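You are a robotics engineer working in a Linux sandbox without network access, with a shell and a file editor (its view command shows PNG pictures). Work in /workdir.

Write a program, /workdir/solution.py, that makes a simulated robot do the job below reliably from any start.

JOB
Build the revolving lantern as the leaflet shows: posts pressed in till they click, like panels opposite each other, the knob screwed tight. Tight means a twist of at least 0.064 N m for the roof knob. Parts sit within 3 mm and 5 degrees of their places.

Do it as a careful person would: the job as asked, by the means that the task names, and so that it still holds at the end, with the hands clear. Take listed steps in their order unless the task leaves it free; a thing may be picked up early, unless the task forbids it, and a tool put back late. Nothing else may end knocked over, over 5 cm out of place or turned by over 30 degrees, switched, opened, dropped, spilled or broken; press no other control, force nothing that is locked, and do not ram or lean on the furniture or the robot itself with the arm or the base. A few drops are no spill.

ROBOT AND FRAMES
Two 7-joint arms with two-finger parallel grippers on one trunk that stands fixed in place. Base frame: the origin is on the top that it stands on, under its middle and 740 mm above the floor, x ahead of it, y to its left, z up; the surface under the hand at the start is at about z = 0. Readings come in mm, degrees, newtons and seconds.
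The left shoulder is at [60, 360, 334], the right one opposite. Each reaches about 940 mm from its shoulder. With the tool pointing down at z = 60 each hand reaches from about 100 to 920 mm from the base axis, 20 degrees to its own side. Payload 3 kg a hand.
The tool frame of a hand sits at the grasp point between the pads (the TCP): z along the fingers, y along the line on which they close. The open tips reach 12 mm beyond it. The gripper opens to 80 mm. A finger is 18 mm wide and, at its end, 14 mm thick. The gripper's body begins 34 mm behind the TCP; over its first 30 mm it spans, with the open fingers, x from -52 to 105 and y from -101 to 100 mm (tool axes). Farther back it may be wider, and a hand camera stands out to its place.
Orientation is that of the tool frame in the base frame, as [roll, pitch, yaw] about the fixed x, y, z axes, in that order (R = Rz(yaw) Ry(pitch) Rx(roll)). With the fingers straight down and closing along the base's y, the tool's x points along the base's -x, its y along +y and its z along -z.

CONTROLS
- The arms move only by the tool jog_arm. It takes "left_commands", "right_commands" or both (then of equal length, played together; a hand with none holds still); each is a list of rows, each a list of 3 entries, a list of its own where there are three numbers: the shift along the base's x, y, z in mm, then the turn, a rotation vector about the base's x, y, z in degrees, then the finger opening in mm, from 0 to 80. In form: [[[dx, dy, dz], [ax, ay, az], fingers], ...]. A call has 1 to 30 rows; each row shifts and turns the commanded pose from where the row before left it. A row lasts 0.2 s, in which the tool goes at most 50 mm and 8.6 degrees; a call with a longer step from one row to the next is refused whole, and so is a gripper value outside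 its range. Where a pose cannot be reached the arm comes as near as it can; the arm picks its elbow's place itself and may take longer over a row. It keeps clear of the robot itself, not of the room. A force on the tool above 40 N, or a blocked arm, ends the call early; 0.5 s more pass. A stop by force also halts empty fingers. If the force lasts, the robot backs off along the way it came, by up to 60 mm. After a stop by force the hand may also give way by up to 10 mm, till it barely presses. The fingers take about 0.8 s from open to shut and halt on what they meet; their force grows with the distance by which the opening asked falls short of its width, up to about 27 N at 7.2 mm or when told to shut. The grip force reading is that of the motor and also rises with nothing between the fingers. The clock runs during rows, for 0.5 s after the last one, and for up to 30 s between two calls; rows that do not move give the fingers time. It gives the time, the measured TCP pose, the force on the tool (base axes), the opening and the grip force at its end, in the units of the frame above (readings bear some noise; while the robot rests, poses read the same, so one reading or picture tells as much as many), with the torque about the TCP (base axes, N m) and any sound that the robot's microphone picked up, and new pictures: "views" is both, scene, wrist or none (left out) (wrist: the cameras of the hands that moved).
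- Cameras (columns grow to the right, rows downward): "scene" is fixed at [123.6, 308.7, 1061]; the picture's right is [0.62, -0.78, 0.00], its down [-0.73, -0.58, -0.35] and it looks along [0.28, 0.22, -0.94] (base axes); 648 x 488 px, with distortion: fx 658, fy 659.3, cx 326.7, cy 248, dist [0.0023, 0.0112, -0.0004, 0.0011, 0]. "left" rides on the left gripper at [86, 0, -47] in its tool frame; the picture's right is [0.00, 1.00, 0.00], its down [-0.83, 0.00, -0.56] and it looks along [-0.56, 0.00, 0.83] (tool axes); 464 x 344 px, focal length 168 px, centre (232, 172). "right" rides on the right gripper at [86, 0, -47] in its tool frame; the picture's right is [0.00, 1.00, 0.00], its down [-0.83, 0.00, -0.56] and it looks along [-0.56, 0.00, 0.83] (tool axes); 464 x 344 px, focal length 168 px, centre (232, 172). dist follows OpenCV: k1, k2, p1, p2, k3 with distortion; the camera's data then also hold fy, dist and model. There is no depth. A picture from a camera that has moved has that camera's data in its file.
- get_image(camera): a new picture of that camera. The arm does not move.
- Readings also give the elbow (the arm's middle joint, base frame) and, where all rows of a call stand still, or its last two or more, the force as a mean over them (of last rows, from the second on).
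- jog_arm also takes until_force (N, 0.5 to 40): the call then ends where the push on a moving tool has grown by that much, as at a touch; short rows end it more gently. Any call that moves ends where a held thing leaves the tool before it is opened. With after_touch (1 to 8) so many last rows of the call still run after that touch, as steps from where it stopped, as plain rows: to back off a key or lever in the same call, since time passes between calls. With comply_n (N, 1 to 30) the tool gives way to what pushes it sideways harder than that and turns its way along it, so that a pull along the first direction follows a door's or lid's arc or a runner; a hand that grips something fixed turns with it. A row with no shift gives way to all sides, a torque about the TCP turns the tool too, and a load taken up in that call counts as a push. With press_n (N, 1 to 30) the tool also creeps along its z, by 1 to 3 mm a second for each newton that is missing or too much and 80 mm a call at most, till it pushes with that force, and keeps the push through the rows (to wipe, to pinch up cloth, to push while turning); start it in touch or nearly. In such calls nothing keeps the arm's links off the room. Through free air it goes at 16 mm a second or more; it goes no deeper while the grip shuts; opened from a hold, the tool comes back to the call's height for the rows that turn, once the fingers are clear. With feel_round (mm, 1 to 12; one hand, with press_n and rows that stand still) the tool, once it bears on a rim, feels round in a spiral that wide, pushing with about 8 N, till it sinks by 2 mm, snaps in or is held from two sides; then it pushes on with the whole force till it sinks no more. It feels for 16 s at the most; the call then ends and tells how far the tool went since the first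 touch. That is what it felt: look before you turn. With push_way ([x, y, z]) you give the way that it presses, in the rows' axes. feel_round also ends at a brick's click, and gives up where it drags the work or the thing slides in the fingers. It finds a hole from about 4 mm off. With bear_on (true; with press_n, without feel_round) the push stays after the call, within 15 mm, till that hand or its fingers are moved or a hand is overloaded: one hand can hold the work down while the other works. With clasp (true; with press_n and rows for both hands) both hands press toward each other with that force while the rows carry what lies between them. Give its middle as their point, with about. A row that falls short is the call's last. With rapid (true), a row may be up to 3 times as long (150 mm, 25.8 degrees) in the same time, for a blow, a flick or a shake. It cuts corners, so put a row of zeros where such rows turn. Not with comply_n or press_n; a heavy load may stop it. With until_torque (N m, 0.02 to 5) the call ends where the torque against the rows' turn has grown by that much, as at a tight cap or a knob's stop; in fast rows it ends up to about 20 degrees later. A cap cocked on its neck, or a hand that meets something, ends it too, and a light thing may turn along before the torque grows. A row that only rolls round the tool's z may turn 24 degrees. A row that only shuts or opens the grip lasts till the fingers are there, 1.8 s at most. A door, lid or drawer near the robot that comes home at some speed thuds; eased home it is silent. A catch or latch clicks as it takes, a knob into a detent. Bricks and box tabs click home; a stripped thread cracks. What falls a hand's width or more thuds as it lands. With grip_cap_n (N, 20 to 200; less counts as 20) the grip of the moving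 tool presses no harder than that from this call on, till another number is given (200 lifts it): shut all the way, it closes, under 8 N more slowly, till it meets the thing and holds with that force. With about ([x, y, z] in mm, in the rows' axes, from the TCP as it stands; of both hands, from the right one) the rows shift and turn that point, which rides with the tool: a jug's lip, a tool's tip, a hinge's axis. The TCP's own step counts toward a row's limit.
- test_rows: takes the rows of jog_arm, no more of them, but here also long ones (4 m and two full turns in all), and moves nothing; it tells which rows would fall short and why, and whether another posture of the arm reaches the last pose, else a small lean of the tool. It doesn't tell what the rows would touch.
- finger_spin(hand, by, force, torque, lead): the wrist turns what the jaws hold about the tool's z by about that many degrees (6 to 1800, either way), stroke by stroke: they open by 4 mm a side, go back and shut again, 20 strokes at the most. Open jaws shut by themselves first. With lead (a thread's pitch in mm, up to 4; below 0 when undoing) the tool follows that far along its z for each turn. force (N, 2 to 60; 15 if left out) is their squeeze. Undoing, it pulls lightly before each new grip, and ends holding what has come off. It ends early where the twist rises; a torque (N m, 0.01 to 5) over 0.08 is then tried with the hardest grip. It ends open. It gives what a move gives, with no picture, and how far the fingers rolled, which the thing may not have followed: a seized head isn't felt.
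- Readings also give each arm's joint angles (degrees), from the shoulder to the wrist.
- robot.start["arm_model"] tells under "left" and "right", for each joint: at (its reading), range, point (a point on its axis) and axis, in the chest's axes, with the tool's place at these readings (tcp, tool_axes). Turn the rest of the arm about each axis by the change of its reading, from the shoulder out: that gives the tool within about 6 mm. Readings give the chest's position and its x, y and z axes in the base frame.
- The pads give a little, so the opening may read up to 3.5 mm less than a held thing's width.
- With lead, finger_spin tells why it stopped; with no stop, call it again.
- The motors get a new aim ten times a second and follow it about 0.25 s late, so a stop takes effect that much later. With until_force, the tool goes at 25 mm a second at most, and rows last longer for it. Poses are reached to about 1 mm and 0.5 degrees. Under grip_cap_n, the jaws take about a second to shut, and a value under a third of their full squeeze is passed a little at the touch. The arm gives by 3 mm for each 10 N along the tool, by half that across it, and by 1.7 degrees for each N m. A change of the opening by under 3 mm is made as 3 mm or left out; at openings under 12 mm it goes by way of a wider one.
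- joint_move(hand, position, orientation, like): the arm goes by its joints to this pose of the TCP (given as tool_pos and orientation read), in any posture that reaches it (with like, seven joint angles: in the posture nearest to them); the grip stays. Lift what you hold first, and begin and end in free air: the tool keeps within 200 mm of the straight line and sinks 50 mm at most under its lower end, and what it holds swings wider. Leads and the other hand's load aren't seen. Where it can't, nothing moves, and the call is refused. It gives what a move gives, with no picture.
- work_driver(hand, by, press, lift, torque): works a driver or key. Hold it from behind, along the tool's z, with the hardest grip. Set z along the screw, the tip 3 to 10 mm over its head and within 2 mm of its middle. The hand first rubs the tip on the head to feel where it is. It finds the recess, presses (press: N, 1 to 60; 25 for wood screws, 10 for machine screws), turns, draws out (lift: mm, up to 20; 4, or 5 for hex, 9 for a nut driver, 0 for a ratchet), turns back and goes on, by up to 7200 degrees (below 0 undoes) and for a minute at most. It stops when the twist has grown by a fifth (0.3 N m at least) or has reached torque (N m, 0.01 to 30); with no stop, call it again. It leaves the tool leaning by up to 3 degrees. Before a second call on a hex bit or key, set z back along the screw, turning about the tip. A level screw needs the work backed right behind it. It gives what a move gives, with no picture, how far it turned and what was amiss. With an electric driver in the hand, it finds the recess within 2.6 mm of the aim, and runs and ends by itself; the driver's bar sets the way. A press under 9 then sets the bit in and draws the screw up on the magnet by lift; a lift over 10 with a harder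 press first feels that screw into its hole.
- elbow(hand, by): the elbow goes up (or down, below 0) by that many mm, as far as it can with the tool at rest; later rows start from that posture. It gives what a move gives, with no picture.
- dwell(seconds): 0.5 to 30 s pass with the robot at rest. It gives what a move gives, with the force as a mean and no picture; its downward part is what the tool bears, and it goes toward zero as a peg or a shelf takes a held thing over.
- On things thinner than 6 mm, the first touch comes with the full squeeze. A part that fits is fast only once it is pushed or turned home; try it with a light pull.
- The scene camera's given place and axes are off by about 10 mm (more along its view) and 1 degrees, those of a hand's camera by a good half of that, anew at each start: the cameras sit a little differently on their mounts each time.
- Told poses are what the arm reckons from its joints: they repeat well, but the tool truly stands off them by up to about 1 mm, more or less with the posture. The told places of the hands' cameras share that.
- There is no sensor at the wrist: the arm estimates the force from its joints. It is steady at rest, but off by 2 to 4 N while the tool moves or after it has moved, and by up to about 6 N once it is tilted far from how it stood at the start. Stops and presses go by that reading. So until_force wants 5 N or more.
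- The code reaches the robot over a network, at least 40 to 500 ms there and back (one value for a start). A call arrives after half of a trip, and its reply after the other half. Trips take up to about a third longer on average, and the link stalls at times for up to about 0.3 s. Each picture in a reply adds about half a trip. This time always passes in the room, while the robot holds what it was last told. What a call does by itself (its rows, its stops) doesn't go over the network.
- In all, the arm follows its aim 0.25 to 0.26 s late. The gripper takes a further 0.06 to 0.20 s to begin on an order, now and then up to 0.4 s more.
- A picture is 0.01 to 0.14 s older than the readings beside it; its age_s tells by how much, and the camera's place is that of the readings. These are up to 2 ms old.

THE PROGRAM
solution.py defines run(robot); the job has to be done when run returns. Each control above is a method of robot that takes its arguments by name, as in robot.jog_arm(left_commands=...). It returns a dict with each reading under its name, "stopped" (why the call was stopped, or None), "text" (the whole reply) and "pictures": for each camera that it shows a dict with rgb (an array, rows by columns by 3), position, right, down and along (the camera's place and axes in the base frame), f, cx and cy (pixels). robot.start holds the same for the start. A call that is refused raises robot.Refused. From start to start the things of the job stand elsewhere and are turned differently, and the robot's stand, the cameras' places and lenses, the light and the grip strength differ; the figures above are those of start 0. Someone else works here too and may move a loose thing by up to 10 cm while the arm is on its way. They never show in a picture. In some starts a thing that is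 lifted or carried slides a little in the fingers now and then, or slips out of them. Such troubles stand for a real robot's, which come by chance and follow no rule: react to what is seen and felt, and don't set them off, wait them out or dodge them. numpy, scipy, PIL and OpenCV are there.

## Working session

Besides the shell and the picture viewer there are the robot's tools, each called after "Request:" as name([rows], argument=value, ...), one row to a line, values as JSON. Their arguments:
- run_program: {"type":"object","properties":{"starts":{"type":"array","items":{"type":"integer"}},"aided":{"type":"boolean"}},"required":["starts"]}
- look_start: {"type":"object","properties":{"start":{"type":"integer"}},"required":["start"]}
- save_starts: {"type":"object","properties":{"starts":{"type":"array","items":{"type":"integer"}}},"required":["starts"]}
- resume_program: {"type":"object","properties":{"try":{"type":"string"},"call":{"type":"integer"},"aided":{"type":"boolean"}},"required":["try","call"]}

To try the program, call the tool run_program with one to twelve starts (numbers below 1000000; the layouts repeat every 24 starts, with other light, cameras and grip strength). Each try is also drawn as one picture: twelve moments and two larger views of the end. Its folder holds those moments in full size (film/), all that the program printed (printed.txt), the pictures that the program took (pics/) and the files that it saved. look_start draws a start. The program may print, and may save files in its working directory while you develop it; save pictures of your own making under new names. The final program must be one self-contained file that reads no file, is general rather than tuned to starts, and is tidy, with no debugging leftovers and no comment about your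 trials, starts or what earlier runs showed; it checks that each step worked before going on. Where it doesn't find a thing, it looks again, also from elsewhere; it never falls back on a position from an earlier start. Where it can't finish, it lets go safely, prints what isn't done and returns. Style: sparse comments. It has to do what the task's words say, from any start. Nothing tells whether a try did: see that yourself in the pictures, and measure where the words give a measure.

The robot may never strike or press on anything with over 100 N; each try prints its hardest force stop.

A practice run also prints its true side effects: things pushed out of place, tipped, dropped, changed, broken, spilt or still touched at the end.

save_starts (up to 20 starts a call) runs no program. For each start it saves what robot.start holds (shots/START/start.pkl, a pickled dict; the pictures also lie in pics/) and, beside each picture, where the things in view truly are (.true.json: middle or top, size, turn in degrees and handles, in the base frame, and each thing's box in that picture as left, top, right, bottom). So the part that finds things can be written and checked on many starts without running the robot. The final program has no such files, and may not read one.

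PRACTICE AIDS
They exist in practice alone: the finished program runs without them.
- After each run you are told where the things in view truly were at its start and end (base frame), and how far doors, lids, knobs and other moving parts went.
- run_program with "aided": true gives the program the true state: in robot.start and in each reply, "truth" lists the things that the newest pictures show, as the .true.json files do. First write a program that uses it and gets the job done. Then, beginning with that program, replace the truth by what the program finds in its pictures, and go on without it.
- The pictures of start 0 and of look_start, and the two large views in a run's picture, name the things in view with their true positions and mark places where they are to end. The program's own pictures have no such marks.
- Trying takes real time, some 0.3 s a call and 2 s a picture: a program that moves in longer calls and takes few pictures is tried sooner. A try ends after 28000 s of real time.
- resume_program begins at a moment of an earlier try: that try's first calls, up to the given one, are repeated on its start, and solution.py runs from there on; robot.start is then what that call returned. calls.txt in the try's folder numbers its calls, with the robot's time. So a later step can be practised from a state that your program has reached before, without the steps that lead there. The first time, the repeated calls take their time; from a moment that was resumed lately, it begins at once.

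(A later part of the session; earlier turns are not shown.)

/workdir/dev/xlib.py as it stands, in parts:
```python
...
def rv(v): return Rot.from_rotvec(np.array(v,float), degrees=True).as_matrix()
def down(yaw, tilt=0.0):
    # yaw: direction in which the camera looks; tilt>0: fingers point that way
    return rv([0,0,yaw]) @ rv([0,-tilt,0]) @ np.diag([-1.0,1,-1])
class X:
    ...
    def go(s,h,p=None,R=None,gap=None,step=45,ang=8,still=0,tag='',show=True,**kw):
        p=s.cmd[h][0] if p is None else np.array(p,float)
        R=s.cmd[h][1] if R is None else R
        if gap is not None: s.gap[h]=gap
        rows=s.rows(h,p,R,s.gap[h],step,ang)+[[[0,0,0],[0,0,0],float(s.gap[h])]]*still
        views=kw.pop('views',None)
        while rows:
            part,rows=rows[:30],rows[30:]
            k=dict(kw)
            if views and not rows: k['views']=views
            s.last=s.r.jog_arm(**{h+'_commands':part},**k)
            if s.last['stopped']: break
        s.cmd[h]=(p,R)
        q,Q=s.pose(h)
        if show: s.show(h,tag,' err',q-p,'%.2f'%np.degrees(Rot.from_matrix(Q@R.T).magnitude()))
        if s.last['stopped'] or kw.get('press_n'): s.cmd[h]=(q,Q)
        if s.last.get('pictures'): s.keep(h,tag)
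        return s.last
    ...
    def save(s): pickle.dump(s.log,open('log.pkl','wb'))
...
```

Request:
run_program(starts=[0], aided=true)

```text
start 0: the program ran to its end; ended at 69 s after 40 calls; force stops 1, the hardest at 81 N; side effects: none; picture: runs/003_start0/film.png
truly, at the start (base frame, mm): lantern base middle [344.0, 285.0, 11.0], turned -150.0 degrees; red lantern panel middle [450.0, 713.0, 59.0], turned -71.0 degrees; yellow lantern panel middle [526.0, 739.0, 59.0], turned -71.0 degrees; red lantern panel middle [488.0, 726.0, 59.0], turned -71.0 degrees; yellow lantern panel middle [564.0, 752.0, 59.0], turned -71.0 degrees; round lamp middle [315.0, 811.0, 12.0], turned -50.0 degrees; brass spindle middle [162.0, 666.0, 56.0], turned -85.0 degrees; picture drum middle [491.0, 307.0, 29.0], turned 103.0 degrees; top frame middle [219.0, 514.0, 6.0], turned 68.0 degrees; lantern roof middle [443.0, 513.0, 36.0], turned -94.0 degrees; grooved post middle [342.0, 680.0, 75.0], turned -85.0 degrees; grooved post middle [297.0, 677.0, 75.0], turned -85.0 degrees; grooved post middle [252.0, 673.0, 75.0], turned -85.0 degrees; grooved post middle [207.0, 669.0, 75.0], turned -85.0 degrees; roof knob middle [259.0, 748.0, 13.0], turned 168.0 degrees; feed guide middle [421.0, 55.0, 46.0], turned -90.0 degrees
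truly, at the end (base frame, mm): lantern base middle [344.0, 285.0, 11.0], turned -150.0 degrees; red lantern panel middle [450.0, 713.0, 59.0], turned -71.0 degrees; yellow lantern panel middle [526.0, 739.0, 59.0], turned -71.0 degrees; red lantern panel middle [488.0, 726.0, 59.0], turned -71.0 degrees; yellow lantern panel middle [564.0, 752.0, 59.0], turned -71.0 degrees; round lamp middle [315.0, 811.0, 12.0], turned -50.0 degrees; brass spindle middle [162.0, 666.0, 56.0], turned -85.0 degrees; picture drum middle [491.0, 307.0, 29.0], turned 103.0 degrees; top frame middle [219.0, 514.0, 6.0], turned 68.0 degrees; lantern roof middle [443.0, 513.0, 36.0], turned -94.0 degrees; grooved post middle [342.0, 680.0, 75.0], turned -85.0 degrees; grooved post middle [297.0, 677.0, 75.0], turned -85.0 degrees; grooved post middle [252.0, 673.0, 75.0], turned -85.0 degrees; grooved post middle [207.0, 669.0, 75.0], turned -85.0 degrees; roof knob middle [259.0, 748.0, 13.0], turned 168.0 degrees; feed guide middle [421.0, 55.0, 46.0], turned -90.0 degrees
oot_top_z': [6.0, 143.0]}, {'name': 'roof knob', 'centre': [259.0, 748.0, 13.0], 'size': [26.0, 26.0, 36.0], 'yaw': 168.0, 'tilt': 90, 'foot_top_z': [0.0, 26.0]}, {'name': 'feed guide', 'centre': [421.0, 55.0, 46.0], 'size': [72.0, 3.0, 84.0], 'yaw': -90.0, 'tilt': 2, 'foot_top_z': [4.0, 88.0]}], 'pictures': {}}
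lamp t 9.0 p [315.6, 835.3, 56.3]  err [0.6  0.19 0.36] 0.17 F [0.0, -0.5, 0.6] gap 80.1 0.1 stop None
   q [-82.6, 28.8, 18.8, 127.7, -20.2, 26.3, 42.2]
knob t 14.5 p [238.1, 759.4, 57.2]  err [-0.02 -0.66  0.26] 0.00 F [1.4, -0.2, -0.7] gap 80.1 0.0 stop None
   q [-88.3, 17.8, 18.5, 147.6, -20.0, 16.4, 98.5]
knob2 t 19.9 p [255.2, 771.4, 57.3]  err [ 0.39 -0.35  0.36] 0.14 F [1.5, -1.1, 0.0] gap 80.1 0.0 stop None
   q [-84.4, 19.4, 16.6, 144.3, -18.1, 18.0, 48.7]
spin t 24.4 p [161.7, 667.3, 155.2]  err [-0.3  -0.31  8.19] 0.85 F [-1.0, 0.3, 0.0] gap 80.1 0.1 stop stopped in row 2 (left hand): the force on the tool passed its limit at 81 N (the readings are from after the stop); the commanded pose is now the measured one
   q [-87.4, -18.7, 18.8, 169.0, 13.1, 30.0, 9.0]
posts t 29.1 p [296.6, 695.6, 162.2]  err [-0.4   0.11 -0.  ] 0.35 F [0.9, -0.3, -0.2] gap 80.1 0.0 stop None
   q [-84.8, -5.9, 30.9, 154.1, 5.3, 31.0, 31.7]
posts2 t 34.7 p [314.5, 677.9, 162.3]  err [-0.99  0.9   0.1 ] 0.33 F [-0.7, 0.5, 0.1] gap 80.1 0.1 stop None
   q [-68.9, -5.9, 18.2, 154.9, 3.1, 30.6, -53.5]
panels t 39.4 p [456.7, 716.5, 148.6]  err [-0.14  1.14 -0.14] 0.20 F [-0.5, -1.1, 0.4] gap 80.1 0.0 stop None
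   q [-67.3, 15.4, 24.9, 130.6, -11.0, 35.9, -15.0]
roof t 44.2 p [466.6, 514.2, 93.4]  err [-0.51  1.2  -0.54] 0.14 F [0.8, 0.2, 0.8] gap 80.1 0.0 stop None
   q [-56.0, 11.9, 32.1, 149.3, -17.6, 21.5, -8.0]
frame t 49.3 p [230.9, 518.0, 226.2]  err [ 10.76   2.86 144.19] 1.80 F [0.8, 0.7, -0.3] gap 80.1 0.1 stop None
   q [-98.9, -98.9, 63.6, 173.8, 64.6, 101.5, -50.0]
drum t 56.6 p [531.3, 309.0, 230.9]  err [ 10.56   2.   145.23] 1.32 F [0.5, -1.2, 0.0] gap 80.1 0.1 stop None
   q [-78.2, -32.6, 82.5, 137.3, 40.4, 55.3, -24.4]
base t 61.2 p [367.0, 287.8, 226.8]  err [ 10.14   2.8  144.33] 1.35 F [0.4, 0.8, 0.6] gap 80.1 0.1 stop None
   q [-42.5, -58.7, 60.6, 163.1, 53.1, 68.1, -27.9]
base2 t 66.7 p [361.1, 276.2, 226.4]  err [ 10.67   2.34 143.93] 1.53 F [0.6, -1.0, 0.0] gap 80.1 0.0 stop None
   q [-27.3, -46.5, 48.6, 165.6, 40.2, 56.8, -75.7]
high t 69.1 p [409.7, 302.4, 544.5]  err [  9.7   2.4 144.5] 1.64 F [-0.8, 1.0, 1.0] gap 80.1 0.1 stop None
```

```bash
cd /workdir; ls runs/003_start0 runs/003_start0/pics | head -60; cut -c1-700 runs/003_start0/printed.txt | head -32; python3 - <<'E'
import pickle,cv2,numpy as np
L=pickle.load(open('runs/003_start0/log.pkl','rb'))
for l in L:
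    if l['tag'] in('frame',): print(l['text'][:900])
ims={l['tag']:l['pictures']['left']['rgb'][:,:,::-1] for l in L}
def m(names,f,s=2):
    a=[cv2.resize(ims[n],None,fx=s,fy=s,interpolation=cv2.INTER_CUBIC) for n in names]
    cv2.imwrite(f,np.vstack([np.hstack(a[:2]),np.hstack(a[2:])]))
m(['lamp','knob','knob2','spin'],'tmp/a.png')
m(['posts','posts2','panels','roof'],'tmp/b.png')
m(['frame','drum','base','high'],'tmp/c.png')
E
```

```text
runs/003_start0:
calls.txt
film
film.png
log.pkl
pics
printed.txt
solution.py

runs/003_start0/pics:
000_left.json
000_left.png
000_right.json
000_right.png
000_scene.json
000_scene.png
001_left.json
001_left.png
007_left.json
007_left.png
011_left.json
011_left.png
015_left.json
015_left.png
018_left.json
018_left.png
022_left.json
022_left.png
026_left.json
026_left.png
030_left.json
030_left.png
034_left.json
034_left.png
038_left.json
038_left.png
042_left.json
042_left.png
046_left.json
046_left.png
050_left.json
050_left.png
051_left.json
051_left.png
051_scene.json
051_scene.png
<class 'list'> [{'name': 'lantern base', 'centre': [344.0, 285.0, 11.0], 'size': [140.0, 140.0, 22.0], 'yaw': -150.0, 'tilt': 0, 'foot_top_z': [0.0, 22.0]}, {'name': 'red lantern panel', 'centre': [450.0, 713.0, 59.0], 'size': [98.0, 3.0, 108.0], 'yaw': -71.0, 'tilt': 2, 'foot_top_z': [5.0, 113.0]}, {'name': 'yellow lantern panel', 'centre': [526.0, 739.0, 59.0], 'size': [98.0, 3.0, 108.0], 'yaw': -71.0, 'tilt': 2, 'foot_top_z': [5.0, 113.0]}, {'name': 'red lantern panel', 'centre': [488.0, 726.0, 59.0], 'size': [98.0, 3.0, 108.0], 'yaw': -71.0, 'tilt': 2, 'foot_top_z': [5.0, 113.0]}, {'name': 'yellow lanter
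a t 2.2 p [199.3, 720.8, 299.9]  err [-0.7  0.8 -0.1] 0.14 F [0.8, -1.5, -1.2] gap 80.1 0.1 stop None
clock: 2.2
left_tool_pos: [199.3, 720.8, 299.9]
left_orientation: [179.9, 0.1, 180.0]
left_wrist_force: [0.8, -1.5, -1.2]
left_moment: [-0.03, 0.26, -0.15]
left_finger_gap: 80.1
left_grasp_force: 0.1
left_joint angles: [-81.7, -26.9, 12.4, 150.4, 6.8, 56.0, -74.4]
left_elbow: [66.9, 287.1, 652.2]
right_tool_pos: [479.9, 69.8, 272.8]
right_orientation: [-180.0, 0.0, -180.0]
right_wrist_force: [-0.2, 0.1, 0.0]
right_moment: [-0.06, 0.0, 0.0]
right_finger_gap: 80.1
right_grasp_force: 0.0
right_joint angles: [41.4, 12.3, 4.5, 111.6, -1.1, 56.1, 46.4]
right_elbow: [167.1, -257.0, 625.0]
left joints allow a turn about the tool's z of: [190.0, -240.0]
chest position: [0.1, -0.2, 334.2]
chest axes: [[1.0, 0.0, 0.0], [0.0, 1.0, 0.0], [0.0, 0.0, 1.0]]
{'stopped': <class 'NoneType'>, 'text': <class 'str'>, 'clock': <class 'float'>, 'left_tool_pos': <class 'list'>, 'left_orientation': <class 'list'>, 'left_wrist_force': <class 'list'>, 'left_moment': <class 'list'>, 'left_finger_gap': <class 'float'>, 'left_grasp_force': <class 'float'>, 'left_joint angles': <class 'list'>, 'left_elbow': <class 'list'>, 'right_tool_pos': <class 'list'>, 'right_orientation': <class 'list'>, 'right_wrist_force': <class 'list'>, 'right_moment': <class 'list'>, 'right_finger_gap': <class 'float'>, 'right_grasp_force': <class 'float'>, 'right_joint angles': <class 'list'>, 'right_elbow': <class 'list'>, "left joints allow a turn about the tool's z of": <class 'l
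[{'name': 'lantern base', 'centre': [344.0, 285.0, 11.0], 'size': [140.0, 140.0, 22.0], 'yaw': -150.0, 'tilt': 0, 'foot_top_z': [0.0, 22.0]}, {'name': 'red lantern panel', 'centre': [450.0, 713.0, 59.0], 'size': [98.0, 3.0, 108.0], 'yaw': -71.0, 'tilt': 2, 'foot_top_z': [5.0, 113.0]}, {'name': 'yellow lantern panel', 'centre': [526.0, 739.0, 59.0], 'size': [98.0, 3.0, 108.0], 'yaw': -71.0, 'tilt': 2, 'foot_top_z': [5.0, 113.0]}, {'name': 'red lantern panel', 'centre': [488.0, 726.0, 59.0], 'size
{'stopped': None, 'text': "left hand would fall short: row 1, 2, 3 (row 1: the arm would meet the robot's body; short by 14.0 mm and 0.0 degrees; no clear posture reaches the last pose from here)", 'left hand would fall short': "row 1, 2, 3 (row 1: the arm would meet the robot's body; short by 14.0 mm and 0.0 degrees; no clear posture reaches the last pose from here)", 'truth': [{'name': 'lantern base', 'centre': [344.0, 285.0, 11.0], 'size': [140.0, 140.0, 22.0], 'yaw': -150.0, 'tilt': 0, 'foot_top_z': [0.0, 22.0]}, {'name': 'red lantern panel', 'centre': [450.0, 713.0, 59.0], 'size': [98.0, 3.0, 108.0], 'yaw': -71.0, 'tilt': 2, 'foot_top_z': [5.0, 113.0]}, {'name': 'yellow lantern panel', 
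{'stopped': None, 'text': 'every row is in reach', 'every row is in reach': '', 'truth': [{'name': 'lantern base', 'centre': [344.0, 285.0, 11.0], 'size': [140.0, 140.0, 22.0], 'yaw': -150.0, 'tilt': 0, 'foot_top_z': [0.0, 22.0]}, {'name': 'red lantern panel', 'centre': [450.0, 713.0, 59.0], 'size': [98.0, 3.0, 108.0], 'yaw': -71.0, 'tilt': 2, 'foot_top_z': [5.0, 113.0]}, {'name': 'yellow lantern panel', 'centre': [526.0, 739.0, 59.0], 'size': [98.0, 3.0, 108.0], 'yaw': -71.0, 'tilt': 2, 'foot_top_z': [5.0, 113.0]}, {'name': 'red lantern panel', 'centre': [488.0, 726.0, 59.0], 'size': [98.0, 3.0, 108.0], 'yaw': -71.0, 'tilt': 2, 'foot_top_z': [5.0, 113.0]}, {'name': 'yellow lantern panel', '
lamp t 9.0 p [315.6, 835.3, 56.3]  err [0.6  0.19 0.36] 0.17 F [0.0, -0.5, 0.6] gap 80.1 0.1 stop None
   q [-82.6, 28.8, 18.8, 127.7, -20.2, 26.3, 42.2]
knob t 14.5 p [238.1, 759.4, 57.2]  err [-0.02 -0.66  0.26] 0.00 F [1.4, -0.2, -0.7] gap 80.1 0.0 stop None
   q [-88.3, 17.8, 18.5, 147.6, -20.0, 16.4, 98.5]
knob2 t 19.9 p [255.2, 771.4, 57.3]  err [ 0.39 -0.35  0.36] 0.14 F [1.5, -1.1, 0.0] gap 80.1 0.0 stop None
   q [-84.4, 19.4, 16.6, 144.3, -18.1, 18.0, 48.7]
clock: 49.3
left_tool_pos: [230.9, 518.0, 226.2]
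left_orientation: [179.9, 0.0, -136.8]
left_wrist_force: [0.8, 0.7, -0.3]
left_moment: [-0.19, 0.08, -0.13]
left_finger_gap: 80.1
left_grasp_force: 0.1
left_joint angles: [-98.9, -98.9, 63.6, 173.8, 64.6, 101.5, -50.0]
left_elbow: [182.0, 56.9, 322.0]
left hand out of reach, approached as far as the arm can: row 1 (row 1: joint 2, 4 at its end (1 is at the shoulder); short by 33.0 mm and 0.0 degrees)
right_tool_pos: [479.7, 69.6, 272.9]
right_orientation: [-180.0, 0.0, -180.0]
right_wrist_force: [0.3, 0.3, -0.7]
right_moment: [-0.18, 0.17, -0.01]
right_finger_gap: 80.1
right_grasp_force: 0.2
right_joint angles: [41.4, 12.3, 4.5, 111.6, -1.1, 56.1, 46.4]
right_elbow: [166.0, -257.9, 624.8]
left joints allow a turn about the tool's z of: [160.0, -160.0]
chest position: [0.1, -0.2, 334.2]
chest axes: [[1.0, 0.0, 0.0], [0.0, 1.0, 0.0], [0.0, 0
```

View /workdir/tmp/a.png

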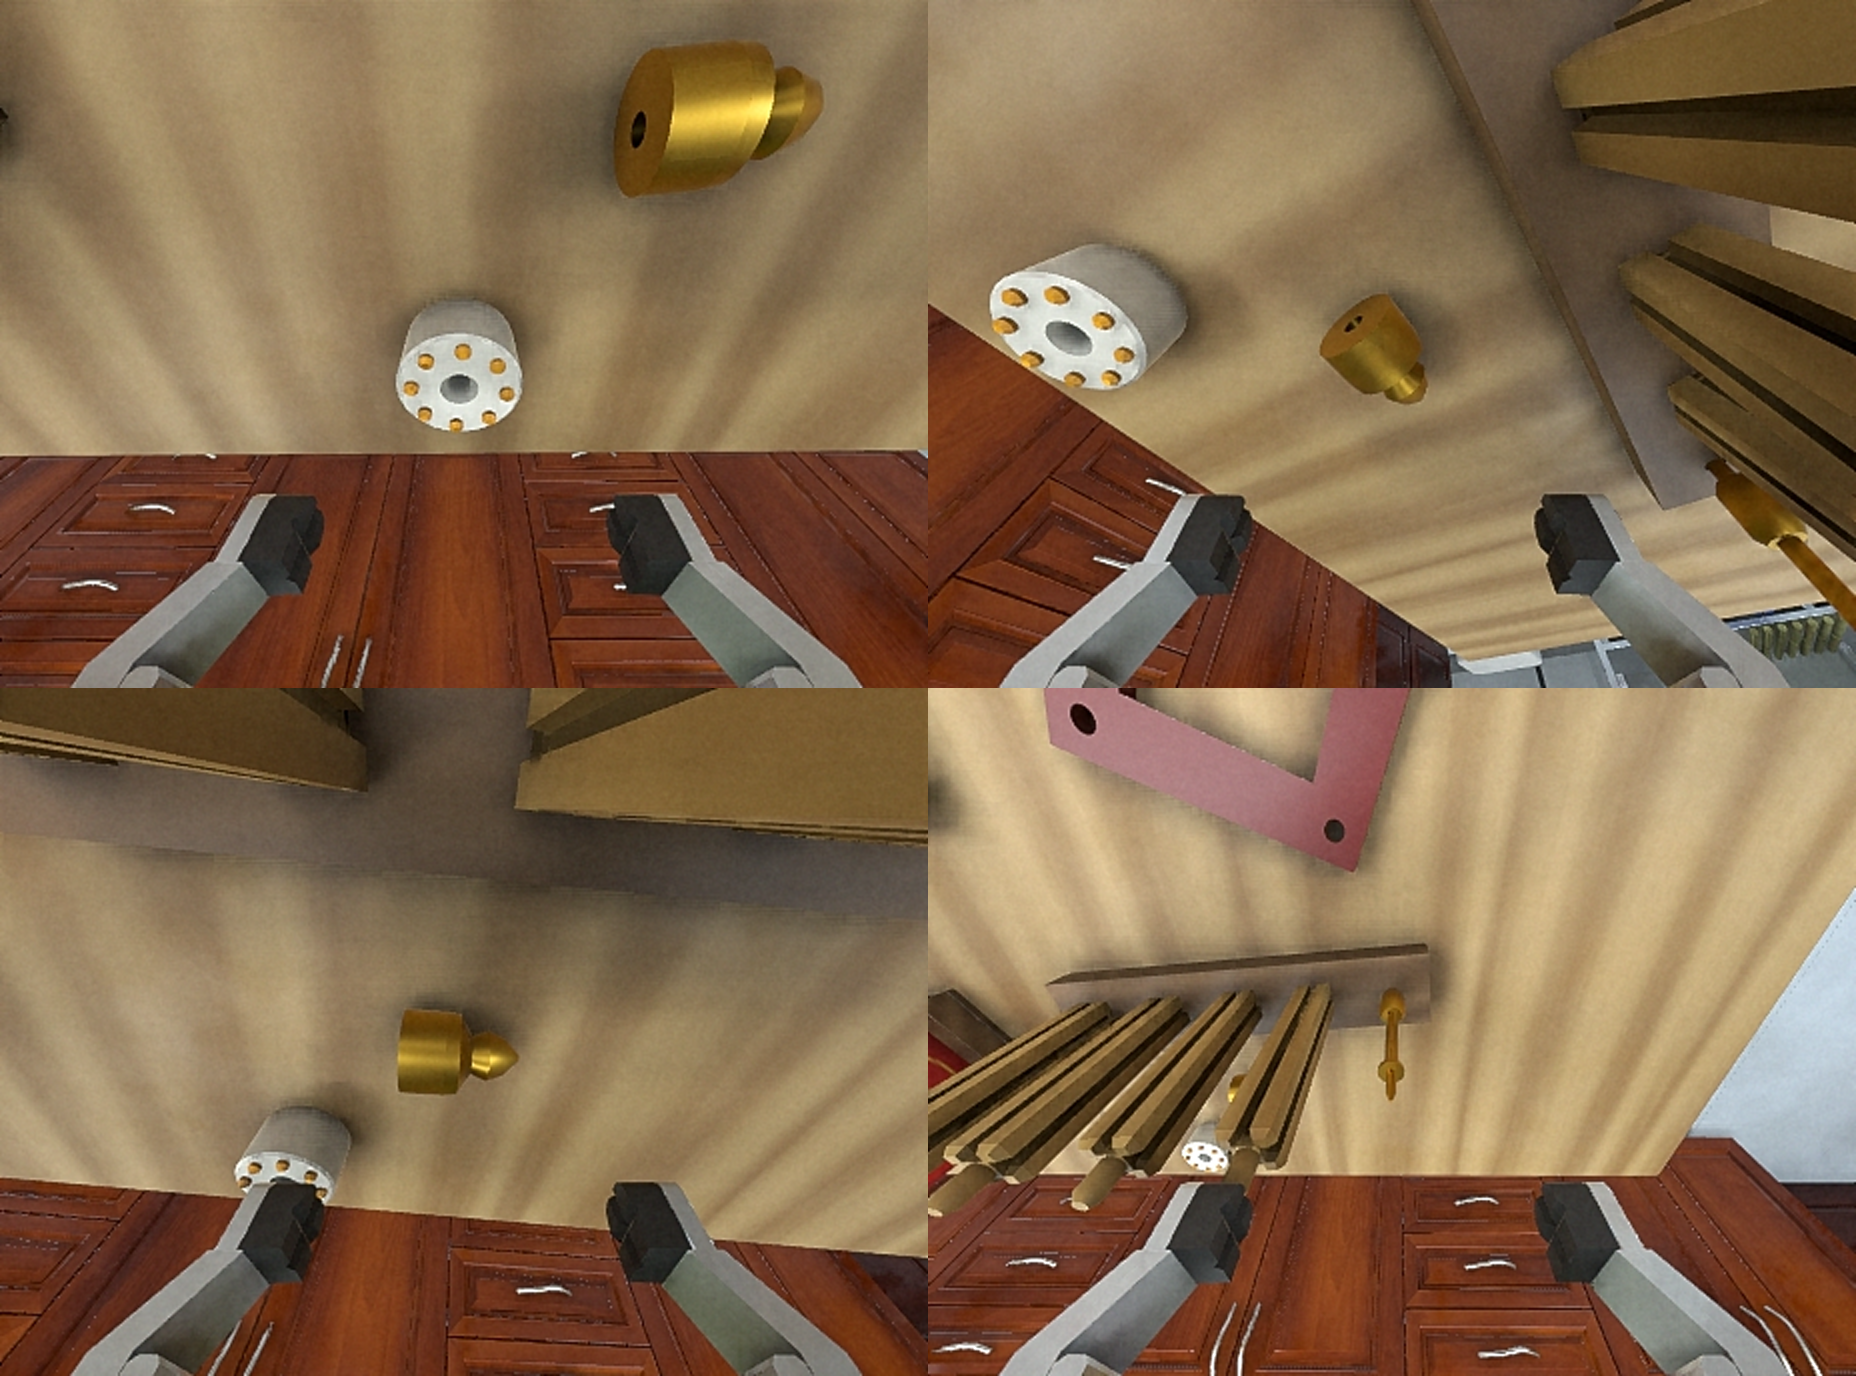

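View /workdir/tmp/b.png

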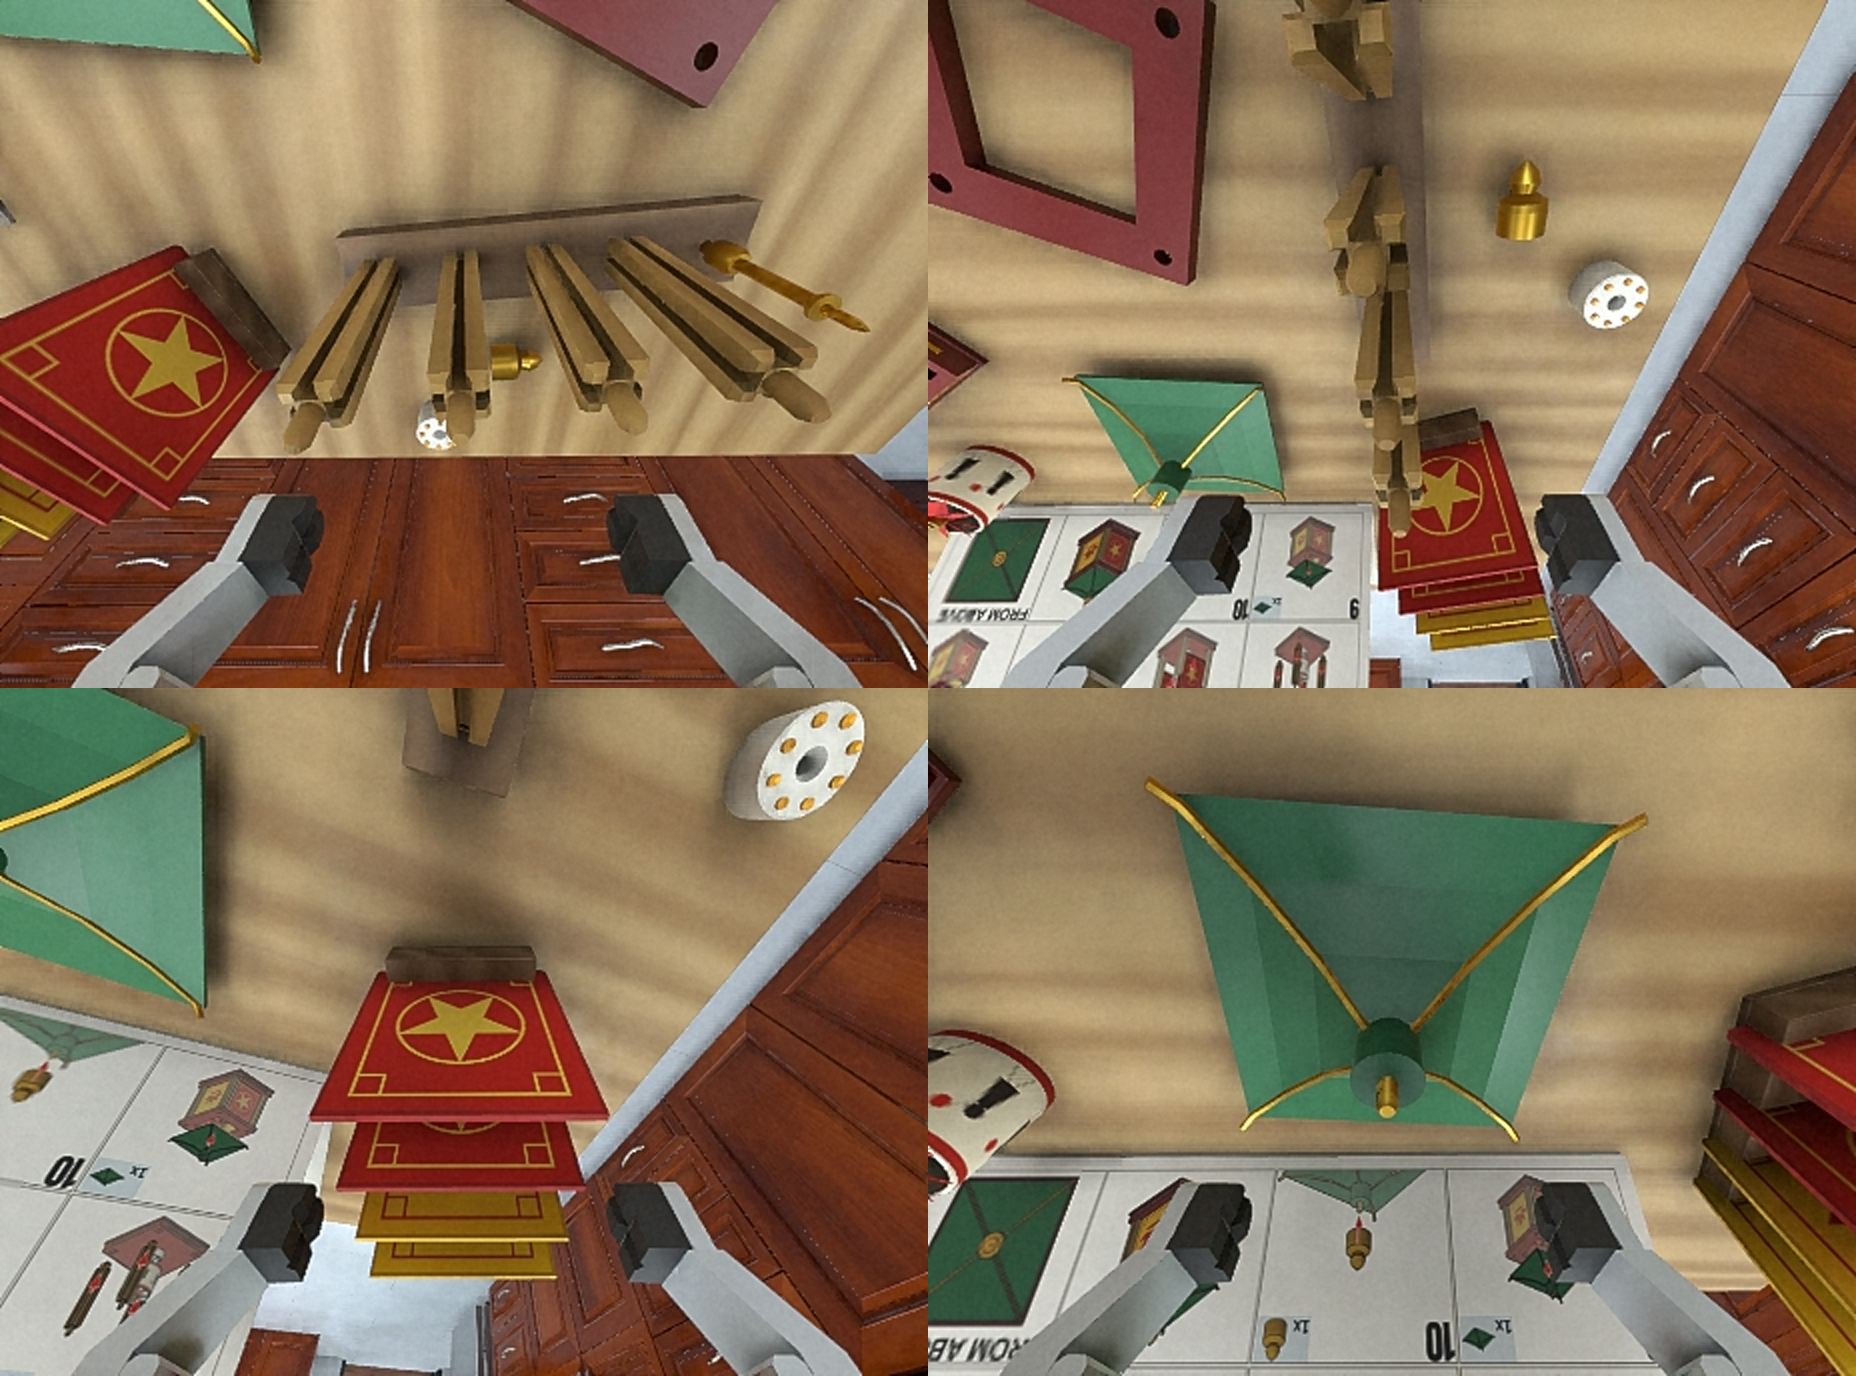

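```bash
cd /workdir; python3 - <<'E'
import pickle,cv2,numpy as np
from scipy.spatial.transform import Rotation as Rot
rows=[]
for s in range(24):
    d=pickle.load(open(f'shots/{s}/start.pkl','rb'))
    o=[]
    for h in('left','right'):
        p=d['pictures'][h]; R=Rot.from_euler('xyz',d[h+'_orientation'],degrees=True).as_matrix()
        o.append((np.round(R.T@(p['position']-d[h+'_tool_pos']),1),np.round(R.T@p['along'],3),p['cx'],p['cy'],p['rgb'].shape))
    if s<5: print(s,o)
    if s<8: rows.append(cv2.resize(d['pictures']['left']['rgb'][215:344,30:434,::-1],None,fx=2,fy=2,interpolation=cv2.INTER_CUBIC))
cv2.imwrite('tmp/a.png',np.hstack([np.vstack(rows[:4]),np.vstack(rows[4:])]))
E
```

```text
0 [(array([ 85.4,  -0.3, -47.2]), array([-0.562, -0.001,  0.827]), 232.0, 172.0, (344, 464, 3)), (array([ 84.7,   0. , -46.3]), array([-0.563,  0.   ,  0.827]), 232.0, 172.0, (344, 464, 3))]
1 [(array([ 86. ,  -0.3, -47.5]), array([-0.562, -0.001,  0.827]), 232.0, 172.0, (344, 464, 3)), (array([ 85.3,  -0.8, -46.1]), array([-0.562, -0.001,  0.827]), 232.0, 172.0, (344, 464, 3))]
2 [(array([ 86.4,  -0.4, -47.1]), array([-0.562, -0.   ,  0.827]), 232.0, 172.0, (344, 464, 3)), (array([ 86. ,  -0.7, -46.2]), array([-0.562, -0.   ,  0.827]), 232.0, 172.0, (344, 464, 3))]
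3 [(array([ 86.3,   0.5, -47.3]), array([-0.562, -0.   ,  0.827]), 232.0, 172.0, (344, 464, 3)), (array([ 86.9,  -0.9, -46.4]), array([-0.563,  0.   ,  0.827]), 232.0, 172.0, (344, 464, 3))]
4 [(array([ 86.2,  -0.1, -47.4]), array([-0.563, -0.001,  0.826]), 232.0, 172.0, (344, 464, 3)), (array([ 85.8,  -1.1, -46.4]), array([-0.563, -0.001,  0.827]), 232.0, 172.0, (344, 464, 3))]
```

View /workdir/tmp/a.png

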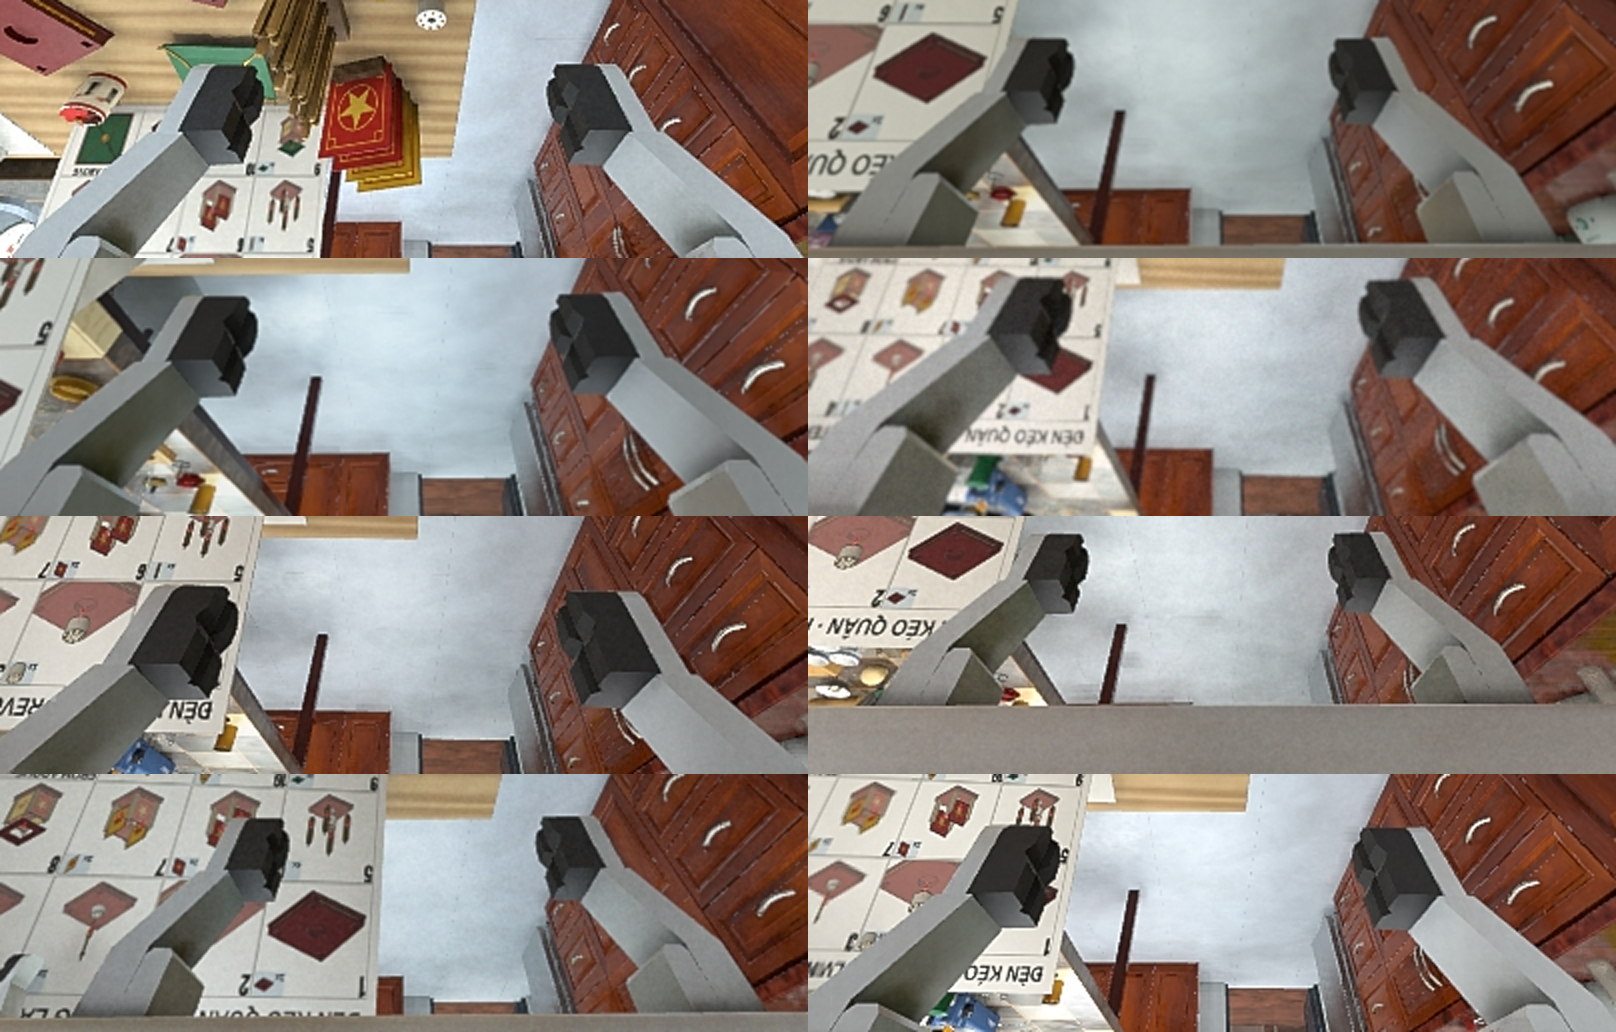

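```bash
cd /workdir; python3 - <<'E'
import pickle,cv2,numpy as np
from scipy.spatial.transform import Rotation as Rot
np.set_printoptions(precision=2,suppress=True)
for s in range(24):
    d=pickle.load(open(f'shots/{s}/start.pkl','rb'))
    o=[]
    for h in('left','right'):
        m=d['arm_model'][h]
        p=d['pictures'][h]; R=Rot.from_euler('xyz',d[h+'_orientation'],degrees=True).as_matrix()
        o+=[round(np.linalg.norm(np.array(m['tcp'])-m['point'][6]),1),np.round(R.T@(p['position']-d[h+'_tool_pos']),1),p['f'],d[h+'_finger_gap']]
    print(s,*o)
L=pickle.load(open('runs/003_start0/log.pkl','rb'))
for d in L:
    h='left';p=d['pictures'][h]; R=Rot.from_euler('xyz',d[h+'_orientation'],degrees=True).as_matrix()
    print(d['tag'],R.T@(p['position']-d[h+'_tool_pos']),R.T@p['along']*100,R.T@p['right']*100,p['age_s'])
E
```

```text
0 100.0 [ 85.4  -0.3 -47.2] 167.5 80.1 100.0 [ 84.7   0.  -46.3] 167.5 80.1
1 100.0 [ 86.   -0.3 -47.5] 167.5 79.9 100.0 [ 85.3  -0.8 -46.1] 167.5 79.9
2 100.0 [ 86.4  -0.4 -47.1] 167.5 80.0 100.0 [ 86.   -0.7 -46.2] 167.5 80.0
3 100.0 [ 86.3   0.5 -47.3] 167.5 80.1 100.0 [ 86.9  -0.9 -46.4] 167.5 80.1
4 100.0 [ 86.2  -0.1 -47.4] 167.5 80.1 100.0 [ 85.8  -1.1 -46.4] 167.5 80.1
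5 100.0 [ 86.1  -0.4 -47.5] 167.5 79.9 100.1 [ 85.3  -0.9 -46.3] 167.5 79.9
6 100.0 [ 86.3   0.4 -47. ] 167.5 79.9 100.0 [ 86.7  -0.7 -46.3] 167.5 79.9
7 100.0 [ 85.9  -0.5 -47.3] 167.5 79.9 100.0 [ 84.8  -0.6 -46.5] 167.5 79.9
8 100.0 [ 86.1   0.6 -47.4] 167.5 80.0 100.0 [ 87.   -0.2 -46.4] 167.5 80.0
9 100.0 [ 86.4   0.3 -47.2] 167.5 79.9 100.0 [ 86.6  -1.  -46.2] 167.5 79.9
10 100.0 [ 85.2  -0.1 -47.2] 167.5 80.0 100.0 [ 85.4   0.9 -46.7] 167.5 80.0
11 100.0 [ 86.3  -0.5 -47.1] 167.5 79.9 100.0 [ 85.4  -0.9 -46.7] 167.5 79.9
12 100.0 [ 85.3   0.4 -47. ] 167.5 79.9 100.0 [ 86.    1.2 -46.1] 167.5 79.9
13 100.0 [ 85.7   0.4 -47.1] 167.5 80.1 100.0 [ 86.9   0.6 -46.5] 167.5 80.1
14 100.0 [ 85.8   0.6 -47.3] 167.5 80.1 100.0 [ 86.7  -0.1 -46.6] 167.5 80.1
15 100.0 [ 85.8   0.5 -47.2] 167.5 80.0 100.0 [ 86.7  -0.2 -46.7] 167.5 80.0
16 100.0 [ 85.7  -0.4 -47.4] 167.5 80.0 100.0 [ 85.   -0.8 -46.5] 167.5 80.0
17 100.0 [ 85.5  -0.4 -47.4] 167.5 80.0 100.0 [ 84.9   0.6 -46.6] 167.5 80.0
18 100.0 [ 85.4   0.2 -46.9] 167.5 80.0 100.0 [ 85.6   1.3 -46.2] 167.5 80.0
19 100.0 [ 85.7  -0.5 -47.1] 167.5 80.0 100.0 [ 84.9   0.1 -46.6] 167.5 80.0
20 100.0 [ 86.    0.3 -47. ] 167.5 80.0 100.0 [ 86.7  -0.3 -46.4] 167.5 80.0
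21 100.0 [ 85.7   0.4 -47.5] 167.5 80.0 100.0 [ 86.8   0.2 -46.8] 167.5 80.0
22 100.0 [ 85.8   0.6 -47.3] 167.5 80.1 100.0 [ 87.2   0.3 -46.5] 167.5 80.1
23 100.0 [ 85.2   0.1 -47.1] 167.5 80.0 100.0 [ 85.7   0.8 -46.4] 167.5 80.0
a [ 85.62  -0.82 -47.05] [-56.27   0.01  82.67] [  0.01 100.    -0.01] 0.013
lamp [ 85.98  -0.03 -46.95] [-56.14  -0.04  82.75] [  0.01 100.     0.05] 0.037
knob [ 86.02  -0.01 -47.2 ] [-56.13  -0.    82.76] [ -0.04 100.    -0.01] 0.042
knob2 [ 86.25   0.01 -47.1 ] [-56.13  -0.01  82.75] [  0.   100.     0.01] 0.026
spin [ 86.16  -0.15 -47.  ] [-56.27  -0.05  82.66] [  0.04 100.     0.09] 0.015
posts [ 86.24  -0.23 -47.2 ] [-56.24  -0.03  82.69] [  0.03 100.     0.05] 0.03
posts2 [ 85.78  -0.6  -47.05] [-56.27   0.07  82.66] [  0.14 100.     0.01] 0.028
panels [ 85.33  -0.25 -47.1 ] [-56.33   0.01  82.64] [  0.04 100.01   0.01] 0.013
roof [ 85.7   -0.67 -47.3 ] [-56.29  -0.04  82.66] [  0.07 100.     0.1 ] 0.028
frame [ 86.    -0.64 -47.4 ] [-56.19  -0.07  82.73] [  0.08 100.     0.12] 0.026
drum [ 85.78  -0.26 -46.9 ] [-56.31  -0.04  82.63] [ -0.03 100.     0.01] 0.017
base [ 85.46  -0.37 -47.15] [-56.32  -0.06  82.63] [ 0.06 99.99  0.1 ] 0.022
base2 [ 85.28  -0.18 -47.45] [-56.27   0.04  82.68] [  0.04 100.    -0.02] 0.036
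high [ 85.37  -0.31 -46.96] [-56.22  -0.02  82.7 ] [ -0.01 100.     0.01] 0.042
```

```bash
cd /workdir; python3 - <<'E'
import re
s=open('dev/xlib.py').read()
s=s.replace("if s.last['stopped'] or kw.get('press_n'): s.cmd[h]=(q,Q)","if s.last['stopped'] or kw.get('press_n') or 'out of reach' in s.last['text']:\n            s.cmd[h]=(q,Q)\n            if 'out of reach' in s.last['text']: print('   OUT OF REACH')")
s+='''
def lookpose(target,yaw,dist,tilt=0,off=0):
    R=down(yaw,tilt)
    al=rv(R[:,1]*off)@R@np.array([-0.5626,0,0.8267])
    return np.array(target,float)-al*dist-R@np.array([86,0,-47.]),R
'''
open('dev/xlib.py','w').write(s)
E
cat > dev/e2.py <<'E'
def run(robot):
    x=X(robot)
    def look(h,tag,target,yaw,dist,tilt=0,off=0,safe=200,gap=None):
        p,R=lookpose(target,yaw,dist,tilt,off)
        c=x.cmd[h][0]
        if safe:
            if c[2]<safe: x.go(h,[c[0],c[1],safe],show=False)
            x.go(h,[p[0],p[1],max(p[2],safe)],R,show=False,gap=gap)
        x.go(h,p,R,tag=tag,views='wrist',still=2,gap=gap)
        print('   q',x.last[h+'_joint angles'])
    x.go('left',[420,520,380],down(0),show=False)
    h='right'
    x.go(h,[600,19,350],show=False)
    x.go(h,[450,-100,350],show=False)
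    B=[326,-86,22]
    for i,(yaw,d,t,off) in enumerate([(0,260,0,0),(0,160,0,0),(0,120,0,10),(45,130,0,0),(90,130,0,0),(135,160,0,0),(180,160,0,0),(90,220,-25,0),(45,150,-25,0),(0,160,-25,0),(-45,160,-10,0),(-90,160,0,0),(0,300,-30,0)]):
        look(h,'base%d'%i,B,yaw,d,t,off,safe=0 if i else 200)
    look(h,'drum0',[493,-48,50],0,90)
    look(h,'drum1',[493,-48,56],0,100,-25,safe=130)
    look(h,'drum2',[493,-48,40],45,110,10,safe=130)
    look(h,'roof0',[447,99,40],45,140,10,safe=150)
    look(h,'roof1',[447,99,40],90,150,-20,safe=150)
    look(h,'roof2',[447,99,30],90,170,30,safe=150)
    look(h,'frame0',[139,59,11],135,150,0,safe=150)
    look(h,'frame1',[139,59,11],170,170,0,safe=150)
    look(h,'spin0',[261,274,70],90,200,20,safe=200)
    look(h,'spin1',[261,274,80],60,200,20,safe=200)
    look(h,'post0',[396,275,130],90,120,0,safe=200)
    look(h,'post1',[396,275,135],70,110,-25,safe=200)
    x.go(h,[400,0,300],down(0),tag='end',views='both')
    x.save()
E
cat dev/xlib.py dev/e2.py > solution.py
```

```text
(no output)
```

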